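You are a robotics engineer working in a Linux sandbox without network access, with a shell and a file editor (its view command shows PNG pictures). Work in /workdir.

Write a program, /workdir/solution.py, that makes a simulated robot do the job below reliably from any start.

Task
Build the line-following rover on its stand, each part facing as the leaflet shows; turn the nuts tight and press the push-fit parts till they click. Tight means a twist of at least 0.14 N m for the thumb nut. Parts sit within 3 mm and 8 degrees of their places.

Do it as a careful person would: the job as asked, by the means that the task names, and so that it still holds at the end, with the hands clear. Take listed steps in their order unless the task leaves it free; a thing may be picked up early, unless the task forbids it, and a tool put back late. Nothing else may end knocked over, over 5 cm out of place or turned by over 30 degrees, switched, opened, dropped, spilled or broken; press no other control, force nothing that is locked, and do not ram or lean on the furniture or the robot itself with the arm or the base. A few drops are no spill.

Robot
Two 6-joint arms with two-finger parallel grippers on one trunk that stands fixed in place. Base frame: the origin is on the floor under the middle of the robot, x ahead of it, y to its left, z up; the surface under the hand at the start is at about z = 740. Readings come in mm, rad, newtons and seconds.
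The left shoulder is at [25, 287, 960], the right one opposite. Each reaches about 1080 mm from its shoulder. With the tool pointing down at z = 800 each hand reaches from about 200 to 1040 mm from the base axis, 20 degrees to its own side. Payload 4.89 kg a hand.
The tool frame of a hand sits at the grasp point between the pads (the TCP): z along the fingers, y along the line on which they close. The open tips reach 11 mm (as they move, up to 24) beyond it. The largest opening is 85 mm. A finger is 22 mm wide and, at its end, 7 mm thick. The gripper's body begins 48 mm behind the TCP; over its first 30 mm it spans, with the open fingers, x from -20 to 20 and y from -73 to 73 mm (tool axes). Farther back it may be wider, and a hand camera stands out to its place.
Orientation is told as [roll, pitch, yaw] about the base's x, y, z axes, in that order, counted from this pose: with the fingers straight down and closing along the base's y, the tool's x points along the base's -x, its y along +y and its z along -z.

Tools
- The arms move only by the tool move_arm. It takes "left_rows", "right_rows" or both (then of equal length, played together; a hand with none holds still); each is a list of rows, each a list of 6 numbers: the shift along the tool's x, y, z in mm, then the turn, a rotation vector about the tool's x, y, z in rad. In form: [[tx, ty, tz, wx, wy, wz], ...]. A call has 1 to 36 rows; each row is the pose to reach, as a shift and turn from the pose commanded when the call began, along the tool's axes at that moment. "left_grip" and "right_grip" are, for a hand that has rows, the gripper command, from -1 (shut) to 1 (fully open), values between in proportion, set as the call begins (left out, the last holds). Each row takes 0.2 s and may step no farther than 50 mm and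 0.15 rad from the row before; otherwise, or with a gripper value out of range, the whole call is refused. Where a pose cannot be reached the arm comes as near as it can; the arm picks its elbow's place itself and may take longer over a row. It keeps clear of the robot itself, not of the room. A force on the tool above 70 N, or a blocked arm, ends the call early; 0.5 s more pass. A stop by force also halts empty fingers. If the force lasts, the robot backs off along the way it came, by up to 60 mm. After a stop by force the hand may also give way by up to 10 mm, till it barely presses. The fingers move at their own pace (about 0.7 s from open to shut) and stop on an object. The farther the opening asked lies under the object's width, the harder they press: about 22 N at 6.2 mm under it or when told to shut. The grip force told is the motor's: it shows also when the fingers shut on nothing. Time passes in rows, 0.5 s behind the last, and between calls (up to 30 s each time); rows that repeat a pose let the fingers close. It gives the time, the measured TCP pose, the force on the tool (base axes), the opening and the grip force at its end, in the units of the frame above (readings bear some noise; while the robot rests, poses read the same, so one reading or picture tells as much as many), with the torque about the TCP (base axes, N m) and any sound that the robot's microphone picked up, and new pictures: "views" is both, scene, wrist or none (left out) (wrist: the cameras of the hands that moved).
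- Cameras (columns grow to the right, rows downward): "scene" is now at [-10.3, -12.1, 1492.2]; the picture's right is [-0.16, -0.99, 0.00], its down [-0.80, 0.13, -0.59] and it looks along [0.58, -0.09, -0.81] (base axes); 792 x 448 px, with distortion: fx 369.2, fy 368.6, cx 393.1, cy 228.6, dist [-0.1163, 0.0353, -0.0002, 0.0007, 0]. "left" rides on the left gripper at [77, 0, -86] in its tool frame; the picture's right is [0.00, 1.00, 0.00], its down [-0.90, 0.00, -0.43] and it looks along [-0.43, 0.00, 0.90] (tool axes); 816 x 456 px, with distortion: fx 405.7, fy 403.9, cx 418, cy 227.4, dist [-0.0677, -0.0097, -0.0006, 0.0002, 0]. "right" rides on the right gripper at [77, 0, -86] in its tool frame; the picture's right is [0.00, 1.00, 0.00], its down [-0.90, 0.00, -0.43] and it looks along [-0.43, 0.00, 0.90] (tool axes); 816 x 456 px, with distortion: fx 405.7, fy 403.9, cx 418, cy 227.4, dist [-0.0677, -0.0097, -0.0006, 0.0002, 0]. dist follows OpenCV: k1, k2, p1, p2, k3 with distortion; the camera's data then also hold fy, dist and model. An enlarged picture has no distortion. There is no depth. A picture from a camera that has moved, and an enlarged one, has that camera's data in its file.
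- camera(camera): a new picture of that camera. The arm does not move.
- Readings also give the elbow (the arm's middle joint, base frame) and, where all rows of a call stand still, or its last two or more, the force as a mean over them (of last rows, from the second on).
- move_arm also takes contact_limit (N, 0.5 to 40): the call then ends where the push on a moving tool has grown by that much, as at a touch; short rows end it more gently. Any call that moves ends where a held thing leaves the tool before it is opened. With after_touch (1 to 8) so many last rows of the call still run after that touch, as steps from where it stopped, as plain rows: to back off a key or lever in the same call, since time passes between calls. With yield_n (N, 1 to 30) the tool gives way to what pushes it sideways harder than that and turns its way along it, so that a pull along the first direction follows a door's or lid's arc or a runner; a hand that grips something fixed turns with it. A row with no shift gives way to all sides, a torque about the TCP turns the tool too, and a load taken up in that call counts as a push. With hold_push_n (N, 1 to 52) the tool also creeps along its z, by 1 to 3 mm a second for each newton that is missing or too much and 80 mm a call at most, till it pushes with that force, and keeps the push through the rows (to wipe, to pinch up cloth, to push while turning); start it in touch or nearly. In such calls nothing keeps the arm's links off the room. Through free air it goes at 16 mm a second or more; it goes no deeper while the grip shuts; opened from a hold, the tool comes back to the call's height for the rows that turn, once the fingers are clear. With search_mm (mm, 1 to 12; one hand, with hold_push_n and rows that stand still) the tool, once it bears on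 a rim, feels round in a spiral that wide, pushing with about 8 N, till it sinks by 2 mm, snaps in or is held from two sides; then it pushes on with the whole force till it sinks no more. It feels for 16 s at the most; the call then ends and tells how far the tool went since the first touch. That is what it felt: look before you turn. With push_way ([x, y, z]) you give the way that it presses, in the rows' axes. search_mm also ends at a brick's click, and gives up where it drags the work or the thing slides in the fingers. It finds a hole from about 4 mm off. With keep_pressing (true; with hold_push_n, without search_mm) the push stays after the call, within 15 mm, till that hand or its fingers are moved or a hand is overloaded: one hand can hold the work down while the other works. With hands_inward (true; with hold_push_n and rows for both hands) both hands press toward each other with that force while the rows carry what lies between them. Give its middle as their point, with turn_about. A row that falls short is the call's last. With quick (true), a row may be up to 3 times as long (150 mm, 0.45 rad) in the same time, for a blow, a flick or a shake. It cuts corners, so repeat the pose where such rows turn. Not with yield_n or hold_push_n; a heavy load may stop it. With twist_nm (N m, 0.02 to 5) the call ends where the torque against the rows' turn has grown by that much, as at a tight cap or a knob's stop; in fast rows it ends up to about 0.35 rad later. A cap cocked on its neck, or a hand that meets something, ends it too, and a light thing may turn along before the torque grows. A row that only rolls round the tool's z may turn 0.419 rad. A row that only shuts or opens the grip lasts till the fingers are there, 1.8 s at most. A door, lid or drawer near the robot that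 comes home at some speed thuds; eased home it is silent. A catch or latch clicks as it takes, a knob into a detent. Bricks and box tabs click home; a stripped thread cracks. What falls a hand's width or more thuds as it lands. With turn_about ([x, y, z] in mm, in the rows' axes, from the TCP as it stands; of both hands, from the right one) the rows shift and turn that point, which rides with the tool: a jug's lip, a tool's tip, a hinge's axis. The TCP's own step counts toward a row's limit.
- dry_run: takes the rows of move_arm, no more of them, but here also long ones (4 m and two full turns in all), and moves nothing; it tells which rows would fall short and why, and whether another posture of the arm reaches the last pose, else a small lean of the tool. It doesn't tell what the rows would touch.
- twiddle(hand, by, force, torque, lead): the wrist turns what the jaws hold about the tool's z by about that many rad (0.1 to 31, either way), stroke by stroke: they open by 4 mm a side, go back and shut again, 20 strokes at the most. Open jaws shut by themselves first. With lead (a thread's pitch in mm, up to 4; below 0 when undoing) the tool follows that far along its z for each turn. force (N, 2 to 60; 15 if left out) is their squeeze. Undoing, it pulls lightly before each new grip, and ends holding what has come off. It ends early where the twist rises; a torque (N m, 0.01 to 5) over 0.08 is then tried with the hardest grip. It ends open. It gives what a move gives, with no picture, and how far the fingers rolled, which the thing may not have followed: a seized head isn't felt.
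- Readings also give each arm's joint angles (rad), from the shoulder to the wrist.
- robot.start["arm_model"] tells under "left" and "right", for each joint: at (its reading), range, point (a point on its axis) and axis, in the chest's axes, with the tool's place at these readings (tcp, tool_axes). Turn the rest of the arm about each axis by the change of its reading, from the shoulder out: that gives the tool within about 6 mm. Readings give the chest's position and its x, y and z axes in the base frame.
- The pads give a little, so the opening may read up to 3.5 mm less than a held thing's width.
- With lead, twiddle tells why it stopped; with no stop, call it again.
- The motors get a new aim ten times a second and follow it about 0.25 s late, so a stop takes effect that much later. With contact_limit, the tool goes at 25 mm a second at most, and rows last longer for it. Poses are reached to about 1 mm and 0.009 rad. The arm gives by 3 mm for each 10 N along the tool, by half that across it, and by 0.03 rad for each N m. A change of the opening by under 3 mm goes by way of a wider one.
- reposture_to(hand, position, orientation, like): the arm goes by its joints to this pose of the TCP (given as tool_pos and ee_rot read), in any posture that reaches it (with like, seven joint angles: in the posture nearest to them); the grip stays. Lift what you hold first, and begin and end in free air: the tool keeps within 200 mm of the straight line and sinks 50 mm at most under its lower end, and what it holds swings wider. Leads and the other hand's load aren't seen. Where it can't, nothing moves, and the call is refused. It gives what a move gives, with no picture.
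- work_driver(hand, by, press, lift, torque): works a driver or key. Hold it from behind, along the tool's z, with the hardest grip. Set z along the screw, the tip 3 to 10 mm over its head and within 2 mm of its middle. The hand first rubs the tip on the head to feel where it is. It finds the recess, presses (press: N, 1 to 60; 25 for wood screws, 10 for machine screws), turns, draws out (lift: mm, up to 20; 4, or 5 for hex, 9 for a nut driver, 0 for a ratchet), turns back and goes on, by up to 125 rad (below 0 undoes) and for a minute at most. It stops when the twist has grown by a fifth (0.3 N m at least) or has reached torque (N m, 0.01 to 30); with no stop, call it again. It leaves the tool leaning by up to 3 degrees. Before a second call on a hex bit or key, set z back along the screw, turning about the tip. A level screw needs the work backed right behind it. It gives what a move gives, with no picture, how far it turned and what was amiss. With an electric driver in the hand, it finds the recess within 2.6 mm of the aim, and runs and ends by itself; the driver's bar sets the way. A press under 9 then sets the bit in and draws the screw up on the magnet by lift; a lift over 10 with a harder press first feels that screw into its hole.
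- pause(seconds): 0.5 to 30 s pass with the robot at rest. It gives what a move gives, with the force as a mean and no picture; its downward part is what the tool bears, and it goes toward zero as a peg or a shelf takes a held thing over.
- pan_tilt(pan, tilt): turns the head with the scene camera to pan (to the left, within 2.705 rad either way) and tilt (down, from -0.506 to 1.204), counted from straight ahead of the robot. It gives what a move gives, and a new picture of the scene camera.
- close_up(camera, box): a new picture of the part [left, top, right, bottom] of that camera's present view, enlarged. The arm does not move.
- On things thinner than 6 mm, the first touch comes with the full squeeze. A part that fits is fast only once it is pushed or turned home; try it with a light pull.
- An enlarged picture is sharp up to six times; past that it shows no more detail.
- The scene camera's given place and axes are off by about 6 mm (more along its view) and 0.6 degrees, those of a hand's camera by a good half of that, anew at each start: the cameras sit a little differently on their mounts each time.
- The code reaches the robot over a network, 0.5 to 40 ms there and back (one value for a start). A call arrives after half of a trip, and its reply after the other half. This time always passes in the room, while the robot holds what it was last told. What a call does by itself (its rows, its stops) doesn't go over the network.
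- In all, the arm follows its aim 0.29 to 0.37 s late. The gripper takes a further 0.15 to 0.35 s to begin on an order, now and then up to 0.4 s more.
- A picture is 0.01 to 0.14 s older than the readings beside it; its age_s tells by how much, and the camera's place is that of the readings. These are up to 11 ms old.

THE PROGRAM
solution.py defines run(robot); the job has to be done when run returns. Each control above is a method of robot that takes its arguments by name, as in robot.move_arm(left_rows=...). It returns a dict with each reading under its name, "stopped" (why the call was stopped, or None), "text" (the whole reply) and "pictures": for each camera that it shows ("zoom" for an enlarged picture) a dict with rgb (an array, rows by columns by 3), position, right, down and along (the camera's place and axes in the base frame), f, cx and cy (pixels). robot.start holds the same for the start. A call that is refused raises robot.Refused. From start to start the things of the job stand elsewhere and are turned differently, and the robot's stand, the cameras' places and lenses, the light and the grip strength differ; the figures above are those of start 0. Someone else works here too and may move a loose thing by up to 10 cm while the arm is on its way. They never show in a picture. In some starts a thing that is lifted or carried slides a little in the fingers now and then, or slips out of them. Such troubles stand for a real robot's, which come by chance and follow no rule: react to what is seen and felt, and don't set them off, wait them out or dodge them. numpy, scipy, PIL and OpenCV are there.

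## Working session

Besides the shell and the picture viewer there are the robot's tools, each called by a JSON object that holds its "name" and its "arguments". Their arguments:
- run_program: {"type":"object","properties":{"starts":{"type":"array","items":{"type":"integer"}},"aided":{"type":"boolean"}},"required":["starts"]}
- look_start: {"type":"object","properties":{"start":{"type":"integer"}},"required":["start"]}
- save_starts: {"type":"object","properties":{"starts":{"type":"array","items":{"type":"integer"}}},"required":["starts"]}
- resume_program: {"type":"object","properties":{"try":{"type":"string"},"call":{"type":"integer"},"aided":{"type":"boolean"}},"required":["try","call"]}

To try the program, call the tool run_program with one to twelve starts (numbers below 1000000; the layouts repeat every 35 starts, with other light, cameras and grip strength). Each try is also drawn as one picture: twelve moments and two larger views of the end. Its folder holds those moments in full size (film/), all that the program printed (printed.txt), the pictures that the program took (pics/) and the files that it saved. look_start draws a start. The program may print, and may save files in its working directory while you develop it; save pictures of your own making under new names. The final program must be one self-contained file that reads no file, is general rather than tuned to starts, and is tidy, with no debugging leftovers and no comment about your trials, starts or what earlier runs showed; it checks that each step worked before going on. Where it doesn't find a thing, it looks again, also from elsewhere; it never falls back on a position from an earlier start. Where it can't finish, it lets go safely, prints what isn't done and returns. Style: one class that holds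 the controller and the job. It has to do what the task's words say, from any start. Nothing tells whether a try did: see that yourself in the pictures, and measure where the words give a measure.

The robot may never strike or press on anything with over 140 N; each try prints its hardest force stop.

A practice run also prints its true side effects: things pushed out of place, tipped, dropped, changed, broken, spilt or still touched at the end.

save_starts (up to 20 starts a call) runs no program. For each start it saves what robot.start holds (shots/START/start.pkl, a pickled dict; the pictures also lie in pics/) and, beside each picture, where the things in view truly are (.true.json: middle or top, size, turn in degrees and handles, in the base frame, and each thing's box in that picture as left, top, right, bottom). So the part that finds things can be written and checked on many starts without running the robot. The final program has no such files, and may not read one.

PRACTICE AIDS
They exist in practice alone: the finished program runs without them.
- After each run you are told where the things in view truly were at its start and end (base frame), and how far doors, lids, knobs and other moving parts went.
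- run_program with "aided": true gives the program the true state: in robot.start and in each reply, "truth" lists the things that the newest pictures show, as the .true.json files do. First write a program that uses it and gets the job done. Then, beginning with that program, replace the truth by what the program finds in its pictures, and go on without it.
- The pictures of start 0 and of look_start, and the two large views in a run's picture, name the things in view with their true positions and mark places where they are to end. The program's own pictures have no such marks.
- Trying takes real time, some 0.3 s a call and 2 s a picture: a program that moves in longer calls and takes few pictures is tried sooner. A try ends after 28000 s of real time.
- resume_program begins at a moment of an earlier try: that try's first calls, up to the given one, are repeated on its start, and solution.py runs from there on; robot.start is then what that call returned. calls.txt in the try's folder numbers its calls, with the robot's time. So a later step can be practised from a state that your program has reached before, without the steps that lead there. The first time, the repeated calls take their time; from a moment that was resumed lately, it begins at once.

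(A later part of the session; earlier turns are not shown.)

```bash
cd /workdir && cat src/e_vision.py
```

```text
# ---------------------------------------------------------------- pictures

# For each colour: the ends of its line in the plane of ln(red / green) and ln(blue / green), the width of that line,
# and the least and most brightness, with the surroundings at 1.
TINTS = {'red': ((0.55, -0.05), (1.7, -0.1), 0.17, 0.1, 3), 'blue': ((-0.35, 0.5), (-1.3, 1.2), 0.22, 0.1, 3),
         'green': ((-0.5, -0.25), (-1.7, -0.8), 0.18, 0.1, 3), 'purple': ((0.25, 0.45), (0.9, 1.3), 0.17, 0.1, 3),
         'orange': ((0.5, -0.75), (0.9, -1.7), 0.2, 0.25, 3), 'yellow': ((0.25, -1.2), (0.3, -2.8), 0.16, 0.15, 3),
         'teal': ((-0.2, 0.05), (-0.7, 0.15), 0.1, 0.1, 0.68), 'white': ((-0.05, 0.03), (0.1, -0.15), 0.09, 0.55, 3),
         'black': ((-0.05, 0.02), (0.08, -0.1), 0.2, 0, 0.5), 'metal': ((-0.15, 0.1), (0.2, -0.35), 0.1, 0.2, 3),
         'brass': ((0, -0.2), (0.25, -0.9), 0.15, 0.2, 3), 'wood': ((0.14, -0.26), (0.36, -0.62), 0.06, 0.4, 1.6),
         'table': ((-0.02, 0), (-0.25, 0.14), 0.055, 0.5, 1.3)}
LEVEL = 150.0


def likeness(rgb):
    """For each pixel and colour, from 0 to 1, how well a surface of that colour would explain it."""
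    tint = np.log((rgb[..., [0, 2]] + 6) / (rgb[..., 1:2] + 6))
    brightness = rgb @ np.array([0.33, 0.47, 0.2]) / LEVEL
    result = np.ones(rgb.shape[:-1] + (len(COLOURS),), np.float32)
    for name, (start, end, width, least, most) in TINTS.items():
        line, offset = np.subtract(end, start), tint - start
        aside = offset - np.clip(offset @ line / (line @ line), 0, 1)[..., None] * line
        inside = np.clip((brightness - least) / 0.12 + 1, 0, 1) * np.clip((most - brightness) / 0.12 + 1, 0, 1)
        result[..., COLOUR[name]] = np.exp(-0.5 * ((aside ** 2).sum(-1) / width ** 2) ** 1.5) * inside
    return result


def evidence_table():
    """For each of 64^3 pixel values and each colour: from -1 (surely not that) to 1 (that, and no background)."""
    levels = np.arange(64) * 4 + 1.5
    like = likeness(np.stack(np.meshgrid(levels, levels, levels, indexing='ij'), -1).reshape(-1, 3))
    ground = np.repeat(like[:, [COLOUR['wood'], COLOUR['table']]].max(1, keepdims=True), len(COLOURS), 1)
    ground[:, COLOUR['wood']], ground[:, COLOUR['table']] = like[:, COLOUR['table']], like[:, COLOUR['wood']]
    for shiny in ('white', 'brass'):
        like[:, COLOUR[shiny]] = np.maximum(like[:, COLOUR[shiny]], 0.8 * like[:, [COLOUR['wood'], COLOUR['table']]].max(1))
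    table = like * (1 - ground) - (1 - like) * (1 + ground) / 2
    table[:, COLOUR['any']] = 0
    return table


EVIDENCE = evidence_table()


def balanced(rgb):
    """The picture with the colour cast taken out, so that table and boards look as usual."""
    rgb = cv2.GaussianBlur(rgb.astype(np.float32), (0, 0), 0.7)
    sample = rgb[::12, ::12].reshape(-1, 3)
    brightness = sample.mean(1)
    sample = sample[brightness > 0.6 * np.percentile(brightness, 75)]
    gain = np.clip(LEVEL / np.median(sample.mean(1)), 0.75, 1.6)
    shifts = np.linspace(-0.16, 0.16, 9)
    casts = np.array([[red, 0, blue] for red in shifts for blue in shifts])
    like = likeness(sample[::4] * gain * np.exp(casts)[:, None])
    merit = like[..., [COLOUR['wood'], COLOUR['table']]].max(-1).mean(1) - 3 * (casts ** 2).sum(1)
    weight = np.exp((merit - merit.max()) / 0.02)
    return rgb * (gain * np.exp(weight @ casts / weight.sum())).astype(np.float32)


def make_view(picture, camera, screens=()):
    """A picture without distortion, its camera's pose, and the (body, pose) pairs that may hide things in it."""
    rgb = balanced(picture['rgb'])
    return Record(rgb=rgb, lab=cv2.cvtColor(np.minimum(rgb / 300, 1), cv2.COLOR_RGB2Lab), camera=camera,
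                  eye=camera[:3, 3], focal=picture['f'], centre=np.array([picture['cx'], picture['cy']]) - 0.5,
                  size=np.array(rgb.shape[1::-1]), screens=list(screens))


def project(view, points):
    local = apply(inverse(view.camera), points)
    return local[..., :2] / np.maximum(local[..., 2:], 1) * view.focal + view.centre


def rays(view, pixels):
    flat = (np.asarray(pixels, float) - view.centre) / view.focal
    return unit(np.concatenate([flat, np.ones_like(flat[..., :1])], -1)) @ view.camera[:3, :3].T


def on_level(view, pixels, height):
    """Where the rays through pixels reach a height."""
    along = rays(view, pixels)
    return view.eye + along * (height - view.eye[2]) / np.minimum(along[..., 2:], -0.01)


def seen(view, points):
    """Which points are in the picture with nothing known before them."""
    pixels = project(view, points)
    clear = ((pixels > 3) & (pixels < view.size - 4)).all(1)
    far = np.linalg.norm(points - view.eye, axis=1)
    for body, place in view.screens:
        depth = cast(body, apply(inverse(place), view.eye), unit(points - view.eye) @ place[:3, :3])
        clear &= depth.min(0) > far - 1
    return clear


def sample(image, pixels):
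    return cv2.remap(image, pixels.astype(np.float32), None, cv2.INTER_LINEAR, borderMode=cv2.BORDER_REPLICATE)


def codes(rgb):
    """Each pixel's row in the table of evidence."""
    level = np.clip(rgb / np.maximum(rgb.max(-1, keepdims=True) / 255, 1) / 4, 0, 63).astype(np.int32)
    return (level[..., 0] * 64 + level[..., 1]) * 64 + level[..., 2]


# ---------------------------------------------------------------- fitting shapes to pictures

AREA_WORTH = 1 / 6
FOUND = 0.2  # the least share of evidence for a thing to count as seen


def surface(body, eye):
    """An even scatter of the body's points that face the eye, their colours, and the area that each stands for."""
    middle = (body.low + body.high) / 2
    axes = between(Z, middle - eye)
    span = (body.corners - middle) @ axes[:, :2]
    step = max(0.7 * body.spacing, np.sqrt(np.prod(np.ptp(span, axis=0)) / 700))
    lines = [np.arange(low, high, step) for low, high in zip(1.08 * span.min(0), 1.08 * span.max(0))]
    along = unit(middle + np.stack(np.meshgrid(*lines), -1).reshape(-1, 2) @ axes[:, :2].T - eye)
    depth = cast(body, eye, along)
    met = np.isfinite(depth.min(0))
    return eye + along[met] * depth.min(0)[met, None], body.colour[depth.argmin(0)[met]], step ** 2


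def edges_near(view, body, place, reach):
    """Looks across the body's outline, by `reach` either way, for the three likeliest edges at each point."""
    line = outline(body, apply(inverse(place), view.eye))
    points, out = apply(place, line.points), line.out @ place[:3, :3].T
    keep = seen(view, points) & seen(view, points + out * min(reach, 2))
    if keep.sum() < 4:
        return None
    points, out, inner, outer = points[keep], out[keep], line.inner[keep], line.outer[keep]
    tangents = body.edges[line.index[keep], 3:6] @ place[:3, :3].T
    pixels = project(view, points)
    ahead = project(view, points + tangents) - pixels
    scale = view.focal / np.median((points - view.eye) @ view.camera[:3, 2])
    along = unit(ahead)
    normal = along[:, ::-1] * (1, -1)
    normal *= np.sign(((project(view, points + out) - pixels) * normal).sum(1, keepdims=True) + 1e-9)
    step = max(0.5, reach * scale / 24)
    lag = max(1, round(1 / step))
    offsets = step * np.arange(-(count := int(max(reach * scale, 2) / step) + 4 * lag), count + 1)
    grid = pixels[:, None] + offsets[:, None] * normal[:, None]
    lab = sum(sample(view.lab, grid + shift * along[:, None]) for shift in (-1.5, 0, 1.5)) / 3 * (1, 1.5, 1.5)
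    slope = np.linalg.norm(lab[:, 2 * lag:] - lab[:, :-2 * lag], axis=2)[:, 2 * lag:-2 * lag]
    code = codes(sample(view.rgb, grid))
    ours = EVIDENCE[code, inner[:, None]] - EVIDENCE[code, outer[:, None]]
    change = (ours[:, :-6 * lag] - ours[:, 6 * lag:]) / 2
    worth = slope / (slope + 5) * np.clip(0.75 + change, 0.15, 1.25)
    before, peak, after = slope[:, :-2], slope[:, 1:-1], slope[:, 2:]
    worth = worth[:, 1:-1] * (peak >= before) * (peak > after)
    found = offsets[3 * lag + 1:-3 * lag - 1] + step * np.clip(
        0.5 * (before - after) / np.minimum(before - 2 * peak + after, -1e-6), -0.5, 0.5)
    best = np.argsort(-worth, axis=1)[:, :3]
    pull = np.stack([((project(view, points + axis * 0.01) - pixels) * normal).sum(1) for axis in (X, Y, Z)], 1)
    length = np.minimum(np.linalg.norm(ahead, axis=1) / scale, 1) * body.spacing * np.where(line.crease[keep], 0.2, 1)
    return Record(points=points, pull=pull * 100 / scale, length=length, grain=1 / scale,
                  found=np.take_along_axis(found, best, 1) / scale, worth=np.take_along_axis(worth, best, 1))


def stiffness(shift, angle, axes=np.eye(3)):
    """How firmly a pose is believed, from the spread of its place and of its angles along some axes."""
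    spread = np.r_[np.broadcast_to(shift, 3), np.broadcast_to(angle, 3)]
    both = np.kron(np.eye(2), axes)
    return both @ np.diag(spread ** -2.0) @ both.T


def twist_between(a, b):
    return np.r_[b[:3, 3] - a[:3, 3], turn_vector(b[:3, :3] @ a[:3, :3].T)]


def refine(body, place, views, reaches=(4, 2, 1), belief=stiffness(6, 0.25)):
    """Moves a pose until the body's outline lies on edges of the views. Gives the pose and its stiffness."""
    start, firmness = place, belief
    for reach in reaches:
        parts = [e for e in (edges_near(view, body, place, reach) for view in views) if e]
        if not parts:
            break
        points, pull, length, found, worth = (np.concatenate([getattr(e, name) for e in parts])
                                              for name in ('points', 'pull', 'length', 'found', 'worth'))
        noise = np.concatenate([np.full(len(e.points), np.hypot(0.12, 0.4 * e.grain)) for e in parts])[:, None]
        lever = np.c_[pull, np.cross(points - place[:3, 3], pull)]
        step, back = np.zeros(6), twist_between(place, start)
        for width in reach * np.array([0.7, 0.6, 0.5, 0.4, 0.3, 0.25, 0.2, 0.2]):
            near = worth * np.exp(-0.5 * (found - (lever @ step)[:, None]) ** 2 / (width ** 2 + noise ** 2))
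            share = near / (near.sum(1, keepdims=True) + 0.25) * length[:, None] / 8 / noise ** 2
            firmness = belief + lever.T @ (lever * share.sum(1, keepdims=True))
            step = np.linalg.solve(firmness, lever.T @ (share * found).sum(1) + belief @ back)
        place = pose(place[:3, 3] + step[:3], turn(step[3:]) @ place[:3, :3])
    return place, firmness


def rate(body, place, views, slack=0.35):
    """How well the views bear out a pose: the sum of the evidence, that as a share of the most, and the amount seen."""
    total = amount = 0.0
    for view in views:
        edges = edges_near(view, body, place, 3 * slack)
        if not edges:
            continue
        near = np.exp(-0.5 * edges.found ** 2 / (slack ** 2 + edges.grain ** 2))
        points, colours, area = surface(body, apply(inverse(place), view.eye))
        points = apply(place, points)
        pixels = sample(view.rgb, project(view, points)[None])[0]
        shown = seen(view, points)
        total += (2 * np.minimum(edges.worth * near, 0.8).max(1) - 0.6) @ edges.length
        total += EVIDENCE[codes(pixels), colours][shown].sum() * area * AREA_WORTH
        amount += edges.length.sum() + shown.sum() * area * AREA_WORTH
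    return Record(pose=place, total=total, share=total / max(amount, 1), amount=amount)


def patch(view, centre, radius, grain):
    """The view around a point, square to the line of sight: maps of edges in six directions, then of each colour."""
    axes = between(Z, centre - view.eye)
    line = np.arange(-(half := int(radius / grain)), half + 1) * grain
    points = centre + np.stack(np.meshgrid(line, line), -1) @ axes[:, :2].T
    shown = seen(view, points[::3, ::3].reshape(-1, 3)).reshape((2 * half) // 3 + 1, -1)
    shown = cv2.resize(shown.astype(np.float32), points.shape[:2])
    pixels = project(view, points)
    blur = max(0.4 * grain * view.focal / np.linalg.norm(centre - view.eye), 0.3)
    lab, rgb = (sample(cv2.GaussianBlur(image, (0, 0), blur), pixels) for image in (view.lab, view.rgb))
    right, down = (cv2.Sobel(lab, cv2.CV_32F, *way) / 4 for way in ((1, 0), (0, 1)))
    maps = []
    for angle in np.arange(6) * np.pi / 6:
        c, s = np.float32(np.cos(angle)), np.float32(np.sin(angle))
        edge = np.linalg.norm(c * right + s * down, axis=2) - np.linalg.norm(c * down - s * right, axis=2) - 1.5
        edge = np.maximum(edge, 0)
        maps.append(2 * cv2.GaussianBlur(cv2.dilate(edge / (edge + 5), np.ones((2, 2))), (0, 0), 0.8) - 0.6)
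    maps = np.concatenate([maps, np.moveaxis(EVIDENCE[codes(rgb)], 2, 0)]) * shown
    return Record(maps=maps.astype(np.float32), axes=axes, eye=view.eye, half=half)


def match(body, place, area, shifts, grain):
    """The evidence in a patch for the body at a pose, with each of these shifts."""
    eye = apply(inverse(place), area.eye)
    line, (points, colours, weight) = outline(body, eye), surface(body, eye)
    axes = place[:3, :3].T @ area.axes
    out, tangents = line.out @ axes, body.edges[line.index, 3:6] @ axes
    layers = np.r_[np.round(np.arctan2(out[:, 1], out[:, 0]) * 6 / np.pi).astype(int) % 6, 6 + colours]
    weights = np.r_[np.hypot(tangents[:, 0], tangents[:, 1]) * body.spacing * np.where(line.crease, 0.2, 1),
                    np.full(len(points), weight * AREA_WORTH)].astype(np.float32)
    local = (np.r_[line.points, points] - eye) @ axes
    moves = np.round(shifts @ area.axes[:, :2] / grain).astype(int)
    first, size = moves.min(0), np.ptp(moves, axis=0) + 1
    corner = np.round(local[:, :2] / local[:, 2:] * np.linalg.norm(eye) / grain).astype(int) + area.half + first
    corner = np.clip(corner, 0, 2 * area.half + 1 - size)
    windows = np.lib.stride_tricks.sliding_window_view(area.maps, size[::-1], (1, 2))
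    scores = np.tensordot(weights, windows[layers, corner[:, 1], corner[:, 0]], 1)
    return scores[moves[:, 1] - first[1], moves[:, 0] - first[0]]


def resting_turns(part, yaws=None):
    """The ways in which a part may be turned when it lies on something level."""
    turns = []
    for up in part.rests:
        upright = part.spin is not None and abs(up[part.spin]) > 0.9
        for yaw in [0] if upright else np.arange(0, 2 * np.pi - 0.01, np.pi / 12) if yaws is None else yaws:
            axes = pose(axes=turn(Z * yaw) @ between(up, Z))
            if all(difference(part, axes, other)[1] > 0.01 for other in turns[-24:] if len(part.flips) > 1):
                turns.append(axes)
    return [t[:3, :3] for t in turns]


def search(part, near, views, reach, floors, turns, tilts=0, keep=6):
    """The likeliest poses of a part that lies within reach of a point, on a floor at one of these heights."""
    body = part.body
    size = size_of(body)
    grain = max(0.55 * body.spacing, reach / 28)
    centre = np.r_[near[:2], np.mean(floors) + min(size / 2, lowest(body, turns[0]))]
    areas = [patch(view, centre, 1.15 * (size + reach) + np.ptp(floors) + 0.5 * size, grain) for view in views]
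    line = np.arange(-reach, reach + 0.01, grain)
    grid = np.stack(np.meshgrid(line, line, np.array(floors, float) - centre[2]), -1).reshape(-1, 3)
    grid = grid[np.hypot(grid[:, 0], grid[:, 1]) <= reach]

    def best_place(axes):
        shifts = grid + Z * lowest(body, axes)
        scores = sum(match(body, pose(centre, axes), area, shifts, grain) for area in areas)
        return Record(total=scores.max(), pose=pose(centre + shifts[scores.argmax()], axes))

    found = distinct(part, [best_place(axes) for axes in turns], 0.3)
    for _ in range(tilts):
        leans = [turn(Z * k * np.pi / 3) @ X * 0.3 for k in range(6)]
        found += [best_place(turn(lean) @ guess.pose[:3, :3]) for guess in found[:4] for lean in leans]
        found = distinct(part, found, 0.25)
    return [guess.pose for guess in distinct(part, found, 0.5)[:keep]]


def distinct(part, guesses, angle, most=12):
    """The best guesses, without those that are nearly the same as a better one."""
    kept = []
    for guess in sorted(guesses, key=lambda g: -g.total):
        if len(kept) < most and all((difference(part, guess.pose, k.pose) > np.array([8, angle])).any() for k in kept):
            kept.append(guess)
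    return kept


def settle(part, guesses, views, reaches=(4, 2, 1)):
    """Refines and rates guesses; gives the distinct ones, best first."""
    return distinct(part, [rate(part.body, refine(part.body, guess, views, reaches)[0], views) for guess in guesses], 0.5)


def by_its_hole(place, views):
    """A wheel's pose, turned round if its hub's hole is on the other side. None if no view shows a face well."""
    view = max(views, key=lambda view: abs(unit(view.eye - place[:3, 3]) @ place[:3, 1]))
    facing = unit(view.eye - place[:3, 3]) @ place[:3, 1]
    place = place if facing > 0 else place @ HALF_TURN['z']
    ring = np.array([turn(Y * k * np.pi / 6) @ X for k in range(12)])
    points = apply(place, np.array([0.8, 1.6, 4.9])[:, None, None] * ring + 11 * Y)
    if abs(facing) < 0.55 or not seen(view, points[2]).all():
        return None
    light = sample(view.rgb, project(view, points))[..., :2].mean(2)
    return place if np.percentile(light[:2], 30) < 0.68 * np.median(light[2]) else place @ HALF_TURN['z']


def covered(view, solids_at):
    """The pixels that some (solid, pose) pairs take up."""
    mask = np.zeros(view.size[::-1], np.uint8)
    signs = np.array(list(itertools.product((1, -1), repeat=3)))
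    for solid, place in solids_at:
        corners = project(view, apply(place, solid.centre + signs * (solid.half + 1.5)))
        cv2.fillConvexPoly(mask, cv2.convexHull(np.clip(corners, -5000, 5000).astype(np.int32)), 1)
    return mask > 0


def hints(view, part, known):
    """Where a picture has the part's colour, or for a shiny part any contrast, that no known thing accounts for."""
    shiny = COLOURS[part.colour] in ('white', 'brass')
    solids = [(solid, t.pose) for t in known for solid in t.body.solids]
    alike = (part.colour, COLOUR['white'], COLOUR['metal'], COLOUR['any']) if shiny else (part.colour, COLOUR['white'])
    evidence = EVIDENCE[codes(view.rgb), part.colour]
    heat = np.maximum(evidence, 0)
    heat[covered(view, [pair for pair in solids if pair[0].colour in alike])] = 0
    if shiny:
        lab = np.clip(view.lab * 2 + (0, 128, 128), 0, 255).astype(np.uint8)
        contrast = np.linalg.norm(lab.astype(np.float32) - cv2.medianBlur(lab, int(view.focal / 16) * 2 + 1), axis=2)
        contrast[covered(view, [pair for pair in solids if pair[0].colour != COLOUR['wood'] or pair[0].half.max() < 60])] = 0
        heat = np.maximum(heat / 2, np.clip(contrast / 30 - 0.15, 0, 1) * (evidence > -0.45))
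    shown = ~covered(view, [(solid, place) for body, place in view.screens for solid in body.solids])
    return np.dstack([heat * shown, shown]).astype(np.float32)


def spots(part, views, known, middle, extent, heights, most):
    """The places in an area, at some heights, where the views agree best that the part may be."""
    lines = [np.arange(-half, half, 2.5) + centre for centre, half in zip(middle, extent)]
    images, found = [hints(view, part, known) for view in views], []
    for height in heights:
        grid = np.stack(np.meshgrid(*lines, height), -1)[:, :, 0]
        total = sum(cv2.remap(image, project(view, grid).astype(np.float32), None, cv2.INTER_LINEAR)
                    for view, image in zip(views, images))
        heat = cv2.GaussianBlur(total[..., 0] / (total[..., 1] + 0.3), (0, 0), max(size_of(part.body) / 12, 1.6))
        peaks = (heat == cv2.dilate(heat, np.ones((9, 9)))) & (heat > 0.07)
        found += zip(heat[peaks], grid[peaks])
    kept = []
    for _, place in sorted(found, key=lambda pair: -pair[0]):
        if all(np.hypot(*(place - other)[:2]) > 0.7 * size_of(part.body) for other in kept):
            kept.append(place)
    return kept[:most]


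def between_boards(view, height):
    """The point on a level where the view is most like a gap between the two wooden boards."""
    grid = np.stack(np.meshgrid(np.arange(300, 1100, 10.0), np.arange(-900, 901, 10.0), height), -1)[:, :, 0]
    wood = cv2.blur(EVIDENCE[codes(sample(view.rgb, project(view, grid))), COLOUR['wood']], (22, 26))
    merit = np.roll(wood, 24, 0) + np.roll(wood, -24, 0) - wood / 2
    return grid[np.unravel_index(merit.argmax(), merit.shape)]


def best_views(views, point, radius, count=3):
    """The views that show all round a point from nearest."""
    ring = point + radius * np.array([(0, 0, 0), X, -X, Y, -Y, Z])
    shown = [(seen(view, ring).mean(), view) for view in views]
    shown.sort(key=lambda pair: np.linalg.norm(pair[1].eye - point) / (pair[0] + 0.01))
    return [view for share, view in shown[:count] if share > 0.6]


def hand_eye(views, fits):
    """From fits of one fixed body in several views: the error of the camera's mount, and the body's true pose."""
    first, effects, weights = fits[0][0], [], []
    for view, (place, firmness) in zip(views, fits):
        axes, none = view.camera[:3, :3], np.zeros((3, 3))
        swing = np.cross(axes.T, place[:3, 3] - view.eye).T
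        effects.append(np.block([[np.eye(3), none, -axes, -swing], [none, np.eye(3), none, -axes]]))
        weights.append(np.linalg.inv(np.linalg.inv(firmness) + np.linalg.inv(stiffness(0.15, 0.001))))
    twists, trust = [twist_between(first, place) for place, _ in fits], np.ones(len(fits))
    for _ in range(6):
        normal = np.diag(np.r_[np.zeros(6), np.full(3, 5.0 ** -2), np.full(3, 0.01 ** -2)])
        normal += sum(t * e.T @ w @ e for t, e, w in zip(trust, effects, weights))
        solution = np.linalg.solve(normal, sum(t * e.T @ w @ d for t, e, w, d in zip(trust, effects, weights, twists)))
        misses = [d - e @ solution for e, d in zip(effects, twists)]
        trust = np.array([1 / (1 + m @ w @ m / 40) for m, w in zip(misses, weights)])
    body_shift, body_turn, mount_shift, mount_turn = solution.reshape(4, 3)
    return pose(mount_shift, turn(mount_turn)), pose(first[:3, 3] + body_shift, turn(body_turn) @ first[:3, :3])


def true_mount(views, mount, place):
    """A hand camera's mount and the chassis' pose, from rough ones and views of it. None if too few views show it."""
    for reach in (30, 6):
        shown, fits = [], []
        for view in views:
            view.camera = view.tool @ mount
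            view.eye = view.camera[:3, 3]
            guess = search(CHASSIS, place[:3, 3], [view], reach, [place[2, 3] - 3], [place[:3, :3]])[0]
            fit = refine(CHASSIS.body, guess, [view], (5, 2.5, 1.2, 0.7))
            if rate(CHASSIS.body, fit[0], [view]).share > FOUND:
                shown.append(view)
                fits.append(fit)
        if len(shown) < 4:
            return None
        error, place = hand_eye(shown, fits)
        mount, place = mount @ error, pose(place[:3, 3], between(place[:3, 2], Z) @ place[:3, :3])
    return mount, place
```

```bash
cd /workdir && sed -n 1,380p src/f_job.py
```

```text
# ---------------------------------------------------------------- the job

HEADROOM = 105.0                    # above the table, nothing loose reaches this high
WORK_AREA = (65, -45, 0), (305, 480)  # its middle in the chassis' frame, and half its length and width
ON_LEVEL = stiffness((20, 20, 1), (0.005, 0.005, 0.2))
PITCH, TIGHT = 0.8, 0.2             # the studs' thread, and the twist in N m at which a nut is surely tight
ATTEMPTS = 12                       # how often a step is begun afresh


class RoverBuilder:
    """Moves the arms, keeps track of where everything is, and builds the rover."""

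    def __init__(self, robot):
        self.robot, self.state = robot, robot.start
        self.mounts = {hand: HAND_CAMERA for hand in SIDE}
        self.table = 740.0
        self.bases = {}      # the chassis and, once it is on, the deck, each with the parts fitted to it
        self.furniture = []  # the stand, the boards, the deck's rest and the leaflet
        self.loose = []      # the parts that lie about
        self.load = None     # the part in a hand, with its pose in the tool's frame
        self.last_seen = None  # where the part of this step was last seen or felt
        self.clicked = False   # whether that part has been heard to click, or been turned tight
        self.popped = False    # whether something has been heard to pop out of its seat
        self.grips = {}      # for each kind of part, the ways to hold it
        self.to_do = list(STEPS)

    # ------------------------------------------------------------ moving

    def tool(self, hand):
        axes = Rotation.from_euler('xyz', self.state[hand + '_ee_rot']).as_matrix() @ downward()
        return pose(self.state[hand + '_tool_pos'], axes)

    def width(self, hand):
        return self.state[hand + '_width']

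    def play(self, hand, poses, opening=None, **options):
        """Moves through poses, counted from where the hand stands. False if something stopped it."""
        if opening is not None:
            options[hand + '_grip'] = float(np.clip(2 * opening / OPEN - 1, -1, 1))
        base = self.tool(hand)
        for first in range(0, len(poses), 22):
            batch = poses[first:first + 22]
            steps = [inverse(base) @ goal for goal in batch]
            rows = [np.round(np.r_[step[:3, 3], turn_vector(step[:3, :3])], 5).tolist() for step in steps]
            self.state, base = self.robot.move_arm(**{hand + '_rows': rows}, **options), batch[-1]
            self.listen()
            if self.state['stopped']:
                return False
        return True

    def listen(self):
        heard = ' '.join(line for line in self.state['text'].splitlines() if line.startswith('heard'))
        self.clicked |= 'snap' in heard or 'click' in heard
        self.popped |= 'pop' in heard

    def move(self, hand, goal, opening=None, stride=40.0, **options):
        return self.play(hand, path(hand, self.tool(hand), goal, stride) + [goal], opening, **options)

    def stay(self, hand, rows, opening=None, **options):
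        return self.play(hand, [self.tool(hand)] * rows, opening, **options)

    def home_in(self, hand, goal, within):
        """Moves gently to a pose and takes out what is left of the error."""
        for _ in range(5):
            shift, angle = gap(self.tool(hand), goal)
            if shift < within and angle < 0.006:
                break
            if not self.move(hand, goal, stride=10, contact_limit=6):
                return False
        return True

    def resistance(self, hand, way):
        return -np.dot(self.state.get(hand + '_mean force', self.state[hand + '_wrist_force']), way)

    def nudge(self, hand, shift):
        self.play(hand, [shifted(self.tool(hand), shift)] * 3)

    def advance(self, hand, way, length, most):
        """Feels its way forward by `length`, or until a click or a resistance of `most`; then takes the push off."""
        start, left, rows = self.tool(hand), length, []
        while left > 0:
            left = max(left - np.clip(left / 8, 0.7, 3), 0)
            rows.append(shifted(start, way * (length - left)))
        if rows and self.play(hand, rows, contact_limit=2.5):
            return
        for _ in range(50):
            gone = (self.tool(hand) - start)[:3, 3] @ way
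            if self.clicked or self.popped or self.resistance(hand, way) > most or gone > length - 0.5:
                break
            self.nudge(hand, way * max(most / 20, 0.6))
        for _ in range(4):
            if self.resistance(hand, way) > 2.5:
                self.nudge(hand, -way * self.resistance(hand, way) / 4)

    def travel(self, hand, goal, opening=None):
        """Goes to a pose by a way that keeps clear of everything."""
        start, points = self.tool(hand), self.obstacles()
        span = (0, OPEN) if opening is not None else (self.width(hand),) * 2
        far = np.hypot(*(goal - start)[:2, 3]) > 70

        def room(tool, floor):
            return clearance(hand, tool, span, points, floor, self.load) if reachable(hand, tool, 3) else -np.inf

        enough, best, most = min(15, room(start, self.table) - 2, room(goal, self.table) - 2), None, -np.inf
        for rise, back in sorted(itertools.product((0, 30, 60, 110, 180, 260), (0, 70, 160)), key=sum):
            height = max(start[2, 3], goal[2, 3]) + rise
            up, over = (shifted(p, (height - p[2, 3]) * Z - back * X) for p in (start, goal))
            legs = [path(hand, a, b) for a, b in ((start, up), (up, over), (over, goal))]
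            floors = self.table, self.table + far * (30 if self.load else HEADROOM - 15), self.table
            least = min(room(tool, floor) for leg, floor in zip(legs, floors) for tool in leg)
            if least > most:
                best, most = legs[0] + legs[1] + legs[2], least
            if least >= enough:
                break
        if most < min(enough, 3):
            return False
        return self.play(hand, best + [goal] * 2, opening) and gap(self.tool(hand), goal)[0] < 10

    def back_off(self, hand, length=55):
        return self.move(hand, self.tool(hand) @ pose(-length * Z), stride=20)

    def park(self, hand):
        goal = pose((480, SIDE[hand] * 500, 1080), downward())
        if gap(self.tool(hand), goal)[0] > 20 and not self.travel(hand, goal, OPEN):
            raise RuntimeError(f'the {hand} arm finds no way back')

    def use(self, hand):
        """Makes room for one hand by parking the other."""
        self.park('left' if hand == 'right' else 'right')

    # ------------------------------------------------------------ what is where

    @property
    def chassis(self):
        return self.bases['chassis'].pose

    def fixed(self):
        return list(self.bases.values()) + self.furniture

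    def known(self, without=None):
        return self.fixed() + [t for t in self.loose if t is not without]

    def screens(self, part):
        """The things that may hide a part."""
        return [t for t in self.known(part) if t.kind not in BOARDS.values()
                and np.hypot(*(t.pose - part.pose)[:2, 3]) < size_of(t.body) + 120]

    def forget(self, part):
        self.loose = [t for t in self.loose if t is not part]

    def obstacles(self, things=None):
        things = self.known() if things is None else things
        points = np.concatenate([np.empty((0, 3))] + [apply(t.pose, t.body.skin) for t in things])
        return points[points[:, 2] > self.table + 2]

    def relief(self, things, middle, extent):
        """A grid over an area, each point raised to the top of the things there."""
        lines = [np.arange(-half, half + 1, 6.0) + centre for centre, half in zip(middle, extent)]
        grid = np.stack(np.meshgrid(*lines, self.table, indexing='ij'), -1)[:, :, 0]
        points = self.obstacles(things)
        cells = np.round((points[:, :2] - grid[0, 0, :2]) / 6).astype(int)
        inside = ((cells >= 0) & (cells < grid.shape[:2])).all(1)
        np.maximum.at(grid[..., 2], tuple(cells[inside].T), points[inside, 2])
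        return grid

    def floors(self, point, radius):
        """The heights at which something may rest near a point."""
        tops = self.relief([t for t in self.fixed() if t.kind is not LEAFLET], point, (radius, radius))[..., 2]
        low, high = np.percentile(tops, (5, 90))
        return np.linspace(low, high, int((high - low) / 5 + 0.5) + 1)

    def missing(self, part):
        return sum(step.kind is part for step in self.to_do) - sum(t.kind is part for t in self.loose)

    # ------------------------------------------------------------ looking

    def picture(self, camera, centre, half):
        """An enlarged picture about a pixel, `half` rows up and down, with its camera's pose as given."""
        size = np.array(self.robot.start['pictures'][camera]['rgb'].shape[1::-1])
        half = size * np.clip(half / size[1], 0.1, 0.5)
        centre = np.clip(centre, half, size - half)
        frame_box = [int(round(v)) for v in np.r_[centre - half, centre + half]]
        picture = self.robot.close_up(camera=camera, box=frame_box)['pictures']['zoom']
        axes = Rotation.from_matrix(np.transpose([picture[way] for way in ('right', 'down', 'along')])).as_matrix()
        return picture, pose(picture['position'], axes)

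    def look(self, hand, point, radius, screens=()):
        """A view of what lies within a radius of a point, by a hand's camera from where it stands."""
        lens, tool = self.robot.start['pictures'][hand], self.tool(hand)
        local = apply(inverse(tool @ self.mounts[hand]), point)
        scale = lens['f'] / local[2]
        picture, given = self.picture(hand, local[:2] * scale + (lens['cx'], lens['cy']), radius * scale)
        tool[:3, :3] = given[:3, :3] @ HAND_CAMERA[:3, :3].T
        view = make_view(picture, tool @ self.mounts[hand],
                         [(shape(fingers(self.width(hand)), 50), tool)] + [(t.body, t.pose) for t in screens])
        view.tool = tool
        return view

    def go_and_look(self, hand, point, radius, cost, ranges=(220, 290, 370), without=None):
        """Looks at a point from the place that costs least and gives a free sight. None if there is none."""
        others = [t for t in self.known(without) if np.hypot(*(t.pose[:3, 3] - point)[:2]) < size_of(t.body) + 120]
        points, options = self.obstacles(), []
        for far, yaw, lean in itertools.product(ranges, np.arange(-4, 4) * np.pi / 4, (0.35, 0, -0.3, -0.6)):
            axes = downward(yaw, lean)
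            tool = pose(point - axes @ apply(HAND_CAMERA, far * Z), axes)
            if reachable(hand, tool):
                options.append((cost(tool, axes @ HAND_CAMERA[:3, 2]) + (far - ranges[0]) / 250, tool))

        def hindrance(tool):
            if clearance(hand, tool, (OPEN, OPEN), points, self.table + HEADROOM - 20) < 20:
                return np.inf
            eye = apply(tool, HAND_CAMERA[:3, 3])
            depths = [cast(t.body, apply(inverse(t.pose), eye), unit([point - eye]) @ t.pose[:3, :3]).min() for t in others]
            return 2.0 * (min(depths, default=np.inf) < np.linalg.norm(point - eye) - 15)

        self.use(hand)
        tool = cheapest(options, hindrance)[1]
        if tool is None or not self.travel(hand, tool, OPEN):
            return None
        return self.look(hand, point, radius, self.screens(without) if without else ())

    def look_anew(self, hand, point, radius, views, axis=None, **options):
        """Adds a view of a point from a direction unlike those of the views so far, and roughly along an axis."""
        roll = posture(hand, self.tool(hand)).roll
        wanted = 0.75 if len(views) < 2 else 1.3

        def cost(tool, sight):
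            novelty = min((np.arccos(np.clip(sight @ unit(point - v.eye), -1, 1)) for v in views), default=wanted)
            slant = np.arccos(-sight[2])
            return (3 * max(wanted - novelty, 0) + 0.1 * abs(posture(hand, tool).roll - roll)
                    + abs(slant - 0.45) * (1.0 if len(views) < 2 else 0.2)
                    + (0 if axis is None else 6 * max(0.65 - abs(sight @ axis), 0)))

        view = self.go_and_look(hand, point, radius, cost, **options)
        if view:
            views.append(view)
        return view

    def hand_for(self, point):
        return 'left' if point[1] > 0 else 'right'

    # ------------------------------------------------------------ getting to know the room

    def find_stand(self):
        """Finds the chassis and the leaflet, roughly, with the head's camera."""
        square = resting_turns(CHASSIS, np.arange(-0.3, 0.31, 0.1))
        for pan in (0.0, 0.35, -0.35):
            self.state = self.robot.pan_tilt(pan=pan, tilt=0.8)
            lens = self.state['pictures']['scene']
            view = make_view(*self.picture('scene', np.array([lens['cx'], lens['cy']]), 0.4 * lens['f']))
            guesses = search(CHASSIS, between_boards(view, self.table + 8) + 50 * X, [view], 70,
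                             [self.table + TABLE_BELOW_CHASSIS - 3], square, keep=3)
            best = max((rate(CHASSIS.body, refine(CHASSIS.body, guess, [view], (8, 4, 2), ON_LEVEL)[0], [view])
                        for guess in guesses), key=lambda fit: fit.total)
            if best.share > FOUND:
                break
        else:
            raise RuntimeError('the chassis is nowhere to be seen')
        self.bases['chassis'] = thing(CHASSIS, best.pose)
        behind = apply(self.chassis, (250, -110, 0))
        self.state = self.robot.pan_tilt(pan=float(np.arctan2(behind[1], behind[0])), tilt=0.65)
        view = make_view(*self.picture('scene', np.array([lens['cx'], lens['cy']]), 0.45 * lens['f']))
        leaflet = search(LEAFLET, behind, [view], 170, [self.table], resting_turns(LEAFLET, np.arange(-0.8, 0.81, 0.1)))[0]
        self.furniture = [thing(LEAFLET, refine(LEAFLET.body, leaflet, [view], (24, 12, 6), ON_LEVEL)[0])]

    def calibrate(self, hand):
        """Measures how a hand's camera sits on its mount by looking at the chassis from several sides."""
        views = []
        for ranges in ((190, 240, 300), (260, 330, 400)):
            for yaw, lean in ((0, 0.35), (0, -0.6), (0.8, 0), (1.6, -0.3), (-0.8, 0.35), (-1.6, -0.3), (-2.4, 0.35)):
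                wanted = pose(axes=downward(yaw * SIDE[hand], lean))
                views.append(self.go_and_look(hand, apply(self.chassis, (5, 0, 0)), 200,
                                              lambda tool, sight: gap(tool, wanted)[1], ranges))
            found = true_mount([view for view in views if view], self.mounts[hand], self.chassis)
            if found:
                self.mounts[hand], self.bases['chassis'].pose = found
                self.table = self.chassis[2, 3] - TABLE_BELOW_CHASSIS
                return
        raise RuntimeError(f'the {hand} camera gets too few views of the chassis')

    def sweep(self, hand, slant=0.0):
        """Views from above of a hand's side of the work area."""
        views = []
        for row, x in enumerate((265, 140, 15, -110)):
            for y in (140, 350)[::1 if row % 2 else -1]:
                point = apply(self.chassis, (x, SIDE[hand] * y, -TABLE_BELOW_CHASSIS))
                views.append(self.go_and_look(hand, point, 400, lambda tool, sight: abs(np.arccos(-sight[2]) - slant)
                                              + gap(tool, pose(axes=downward(0, 0.35 - slant)))[1], (320, 400, 480)))
        return [view for view in views if view]

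    def find_furniture(self, views):
        leaflet = self.furniture[0]
        leaflet.pose = refine(LEAFLET.body, leaflet.pose, views, (12, 6, 3), ON_LEVEL)[0]
        self.furniture.append(thing(STAND, self.chassis))
        for side, part in BOARDS.items():
            near = apply(self.chassis, (-50, side * 244, -24))
            chosen = sorted(views, key=lambda view: np.linalg.norm(view.eye - near))[:5]
            guess = search(part, near, chosen, 60, [self.table], resting_turns(part, np.arange(-0.3, 0.31, 0.05)))[0]
            self.furniture.append(thing(part, refine(part.body, guess, chosen, (10, 5, 2), ON_LEVEL)[0]))

    def identify(self, part, views, places, count, reach=None):
        """Tries the part at some places; gives up to `count` things that are well borne out and not yet known."""
        size, fits = size_of(part.body), []
        for place in places:
            chosen = best_views(views, place, min(size, 30))
            if chosen:
                guesses = search(part, place, chosen, reach or 8 + 0.5 * size, self.floors(place, size + (reach or 0)),
                                 resting_turns(part), tilts=1, keep=3)
                fits += settle(part, guesses, chosen)[:1]
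        found = []
        for fit in sorted(fits, key=lambda fit: -fit.share):
            core = apply(fit.pose, part.body.centre[:1])
            taken = any(distance(t.body.solids, apply(inverse(t.pose), core))[0] < 1.5 for t in self.known() + found)
            if fit.share > FOUND and not taken and len(found) < count:
                found.append(thing(part, fit.pose))
        return found

    def find_parts(self, part, views, middle, extent):
        """Adds to the loose parts the missing ones of a kind that the views show within an area."""
        count = self.missing(part)
        if count > 0:
            heights = [self.table + 12] + [self.table + 72] * (part is MAST) + [self.table + 36] * (part in (SONAR, WHEEL))
            places = spots(part, views, self.known(), middle, extent, heights, 2 * count + 4)
            self.loose += self.identify(part, views, places, count)

    def survey(self):
        for hand in SIDE:
            self.park(hand)
        self.find_stand()
        views = []
        for hand in ('right', 'left'):
            self.calibrate(hand)
            views += self.sweep(hand)
        self.find_furniture(views)
        middle, extent = apply(self.chassis, WORK_AREA[0]), WORK_AREA[1]
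        self.find_parts(DECK, views, middle, extent)
        places = spots(DECK_REST, views, self.known(), middle, extent, [self.table + 12], 4)
        self.furniture += self.identify(DECK_REST, views, places, 1, reach=60)
        for part in (CONTROLLER, RED_MOTOR, BLUE_MOTOR, SONAR, WHEEL, CELL, MAST, SENSOR, NUT, SPACER):
            self.find_parts(part, views, middle, extent)

    def locate(self, part):
        """Looks closely at a loose part until its pose is beyond doubt. False if it is not there."""
        kind_, size = part.kind, size_of(part.body)
        hand, near, views = self.hand_for(part.pose[:3, 3]), part.pose[:3, 3], []
        for _ in range(6):
            axis = part.pose[:3, 1] if kind_ is WHEEL and views else None
            if not self.look_anew(hand, near, 1.2 * size + 16, views, axis, without=part):
                break
            if len(views) < 2:
                continue
            guesses = search(kind_, near, views[-3:], 18, self.floors(near, size), resting_turns(kind_), tilts=2)
            fits = settle(kind_, guesses + [part.pose], views, (size / 5 + 2, size / 10 + 1, 1.5, 0.8))
            part.pose, part.views = fits[0].pose, views
            if fits[0].share < FOUND and len(views) > 2:
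                return False
            if kind_ is WHEEL:
                sided = by_its_hole(part.pose, views)
                if sided is None:
                    continue
                fits = settle(kind_, [sided], views, (1.5, 0.8))
                part.pose = fits[0].pose
            if fits[0].share > FOUND and all(fits[0].total - fit.total > min(0.06 * fits[0].total, 25) for fit in fits[1:]):
                return True
        return len(views) > 1 and fits[0].share > FOUND

    def hunt(self, part, near):
        """Looks for a missing part about a place, and then all over the work area from above and aslant."""
        if near is not None:
            near, views = np.r_[near[:2], self.table + 10], []
            for _ in range(3):
                self.look_anew(self.hand_for(near), near, 170, views, ranges=(340, 420))
            self.find_parts(part, views, near, (170, 170))
            if self.missing(part) > 0:
                self.loose += self.identify(part, views, [near], 1, reach=50)
        for slant in (0.0, 0.7):
            if not any(t.kind is part for t in self.loose):
                views = self.sweep('left', slant) + self.sweep('right', slant)
```

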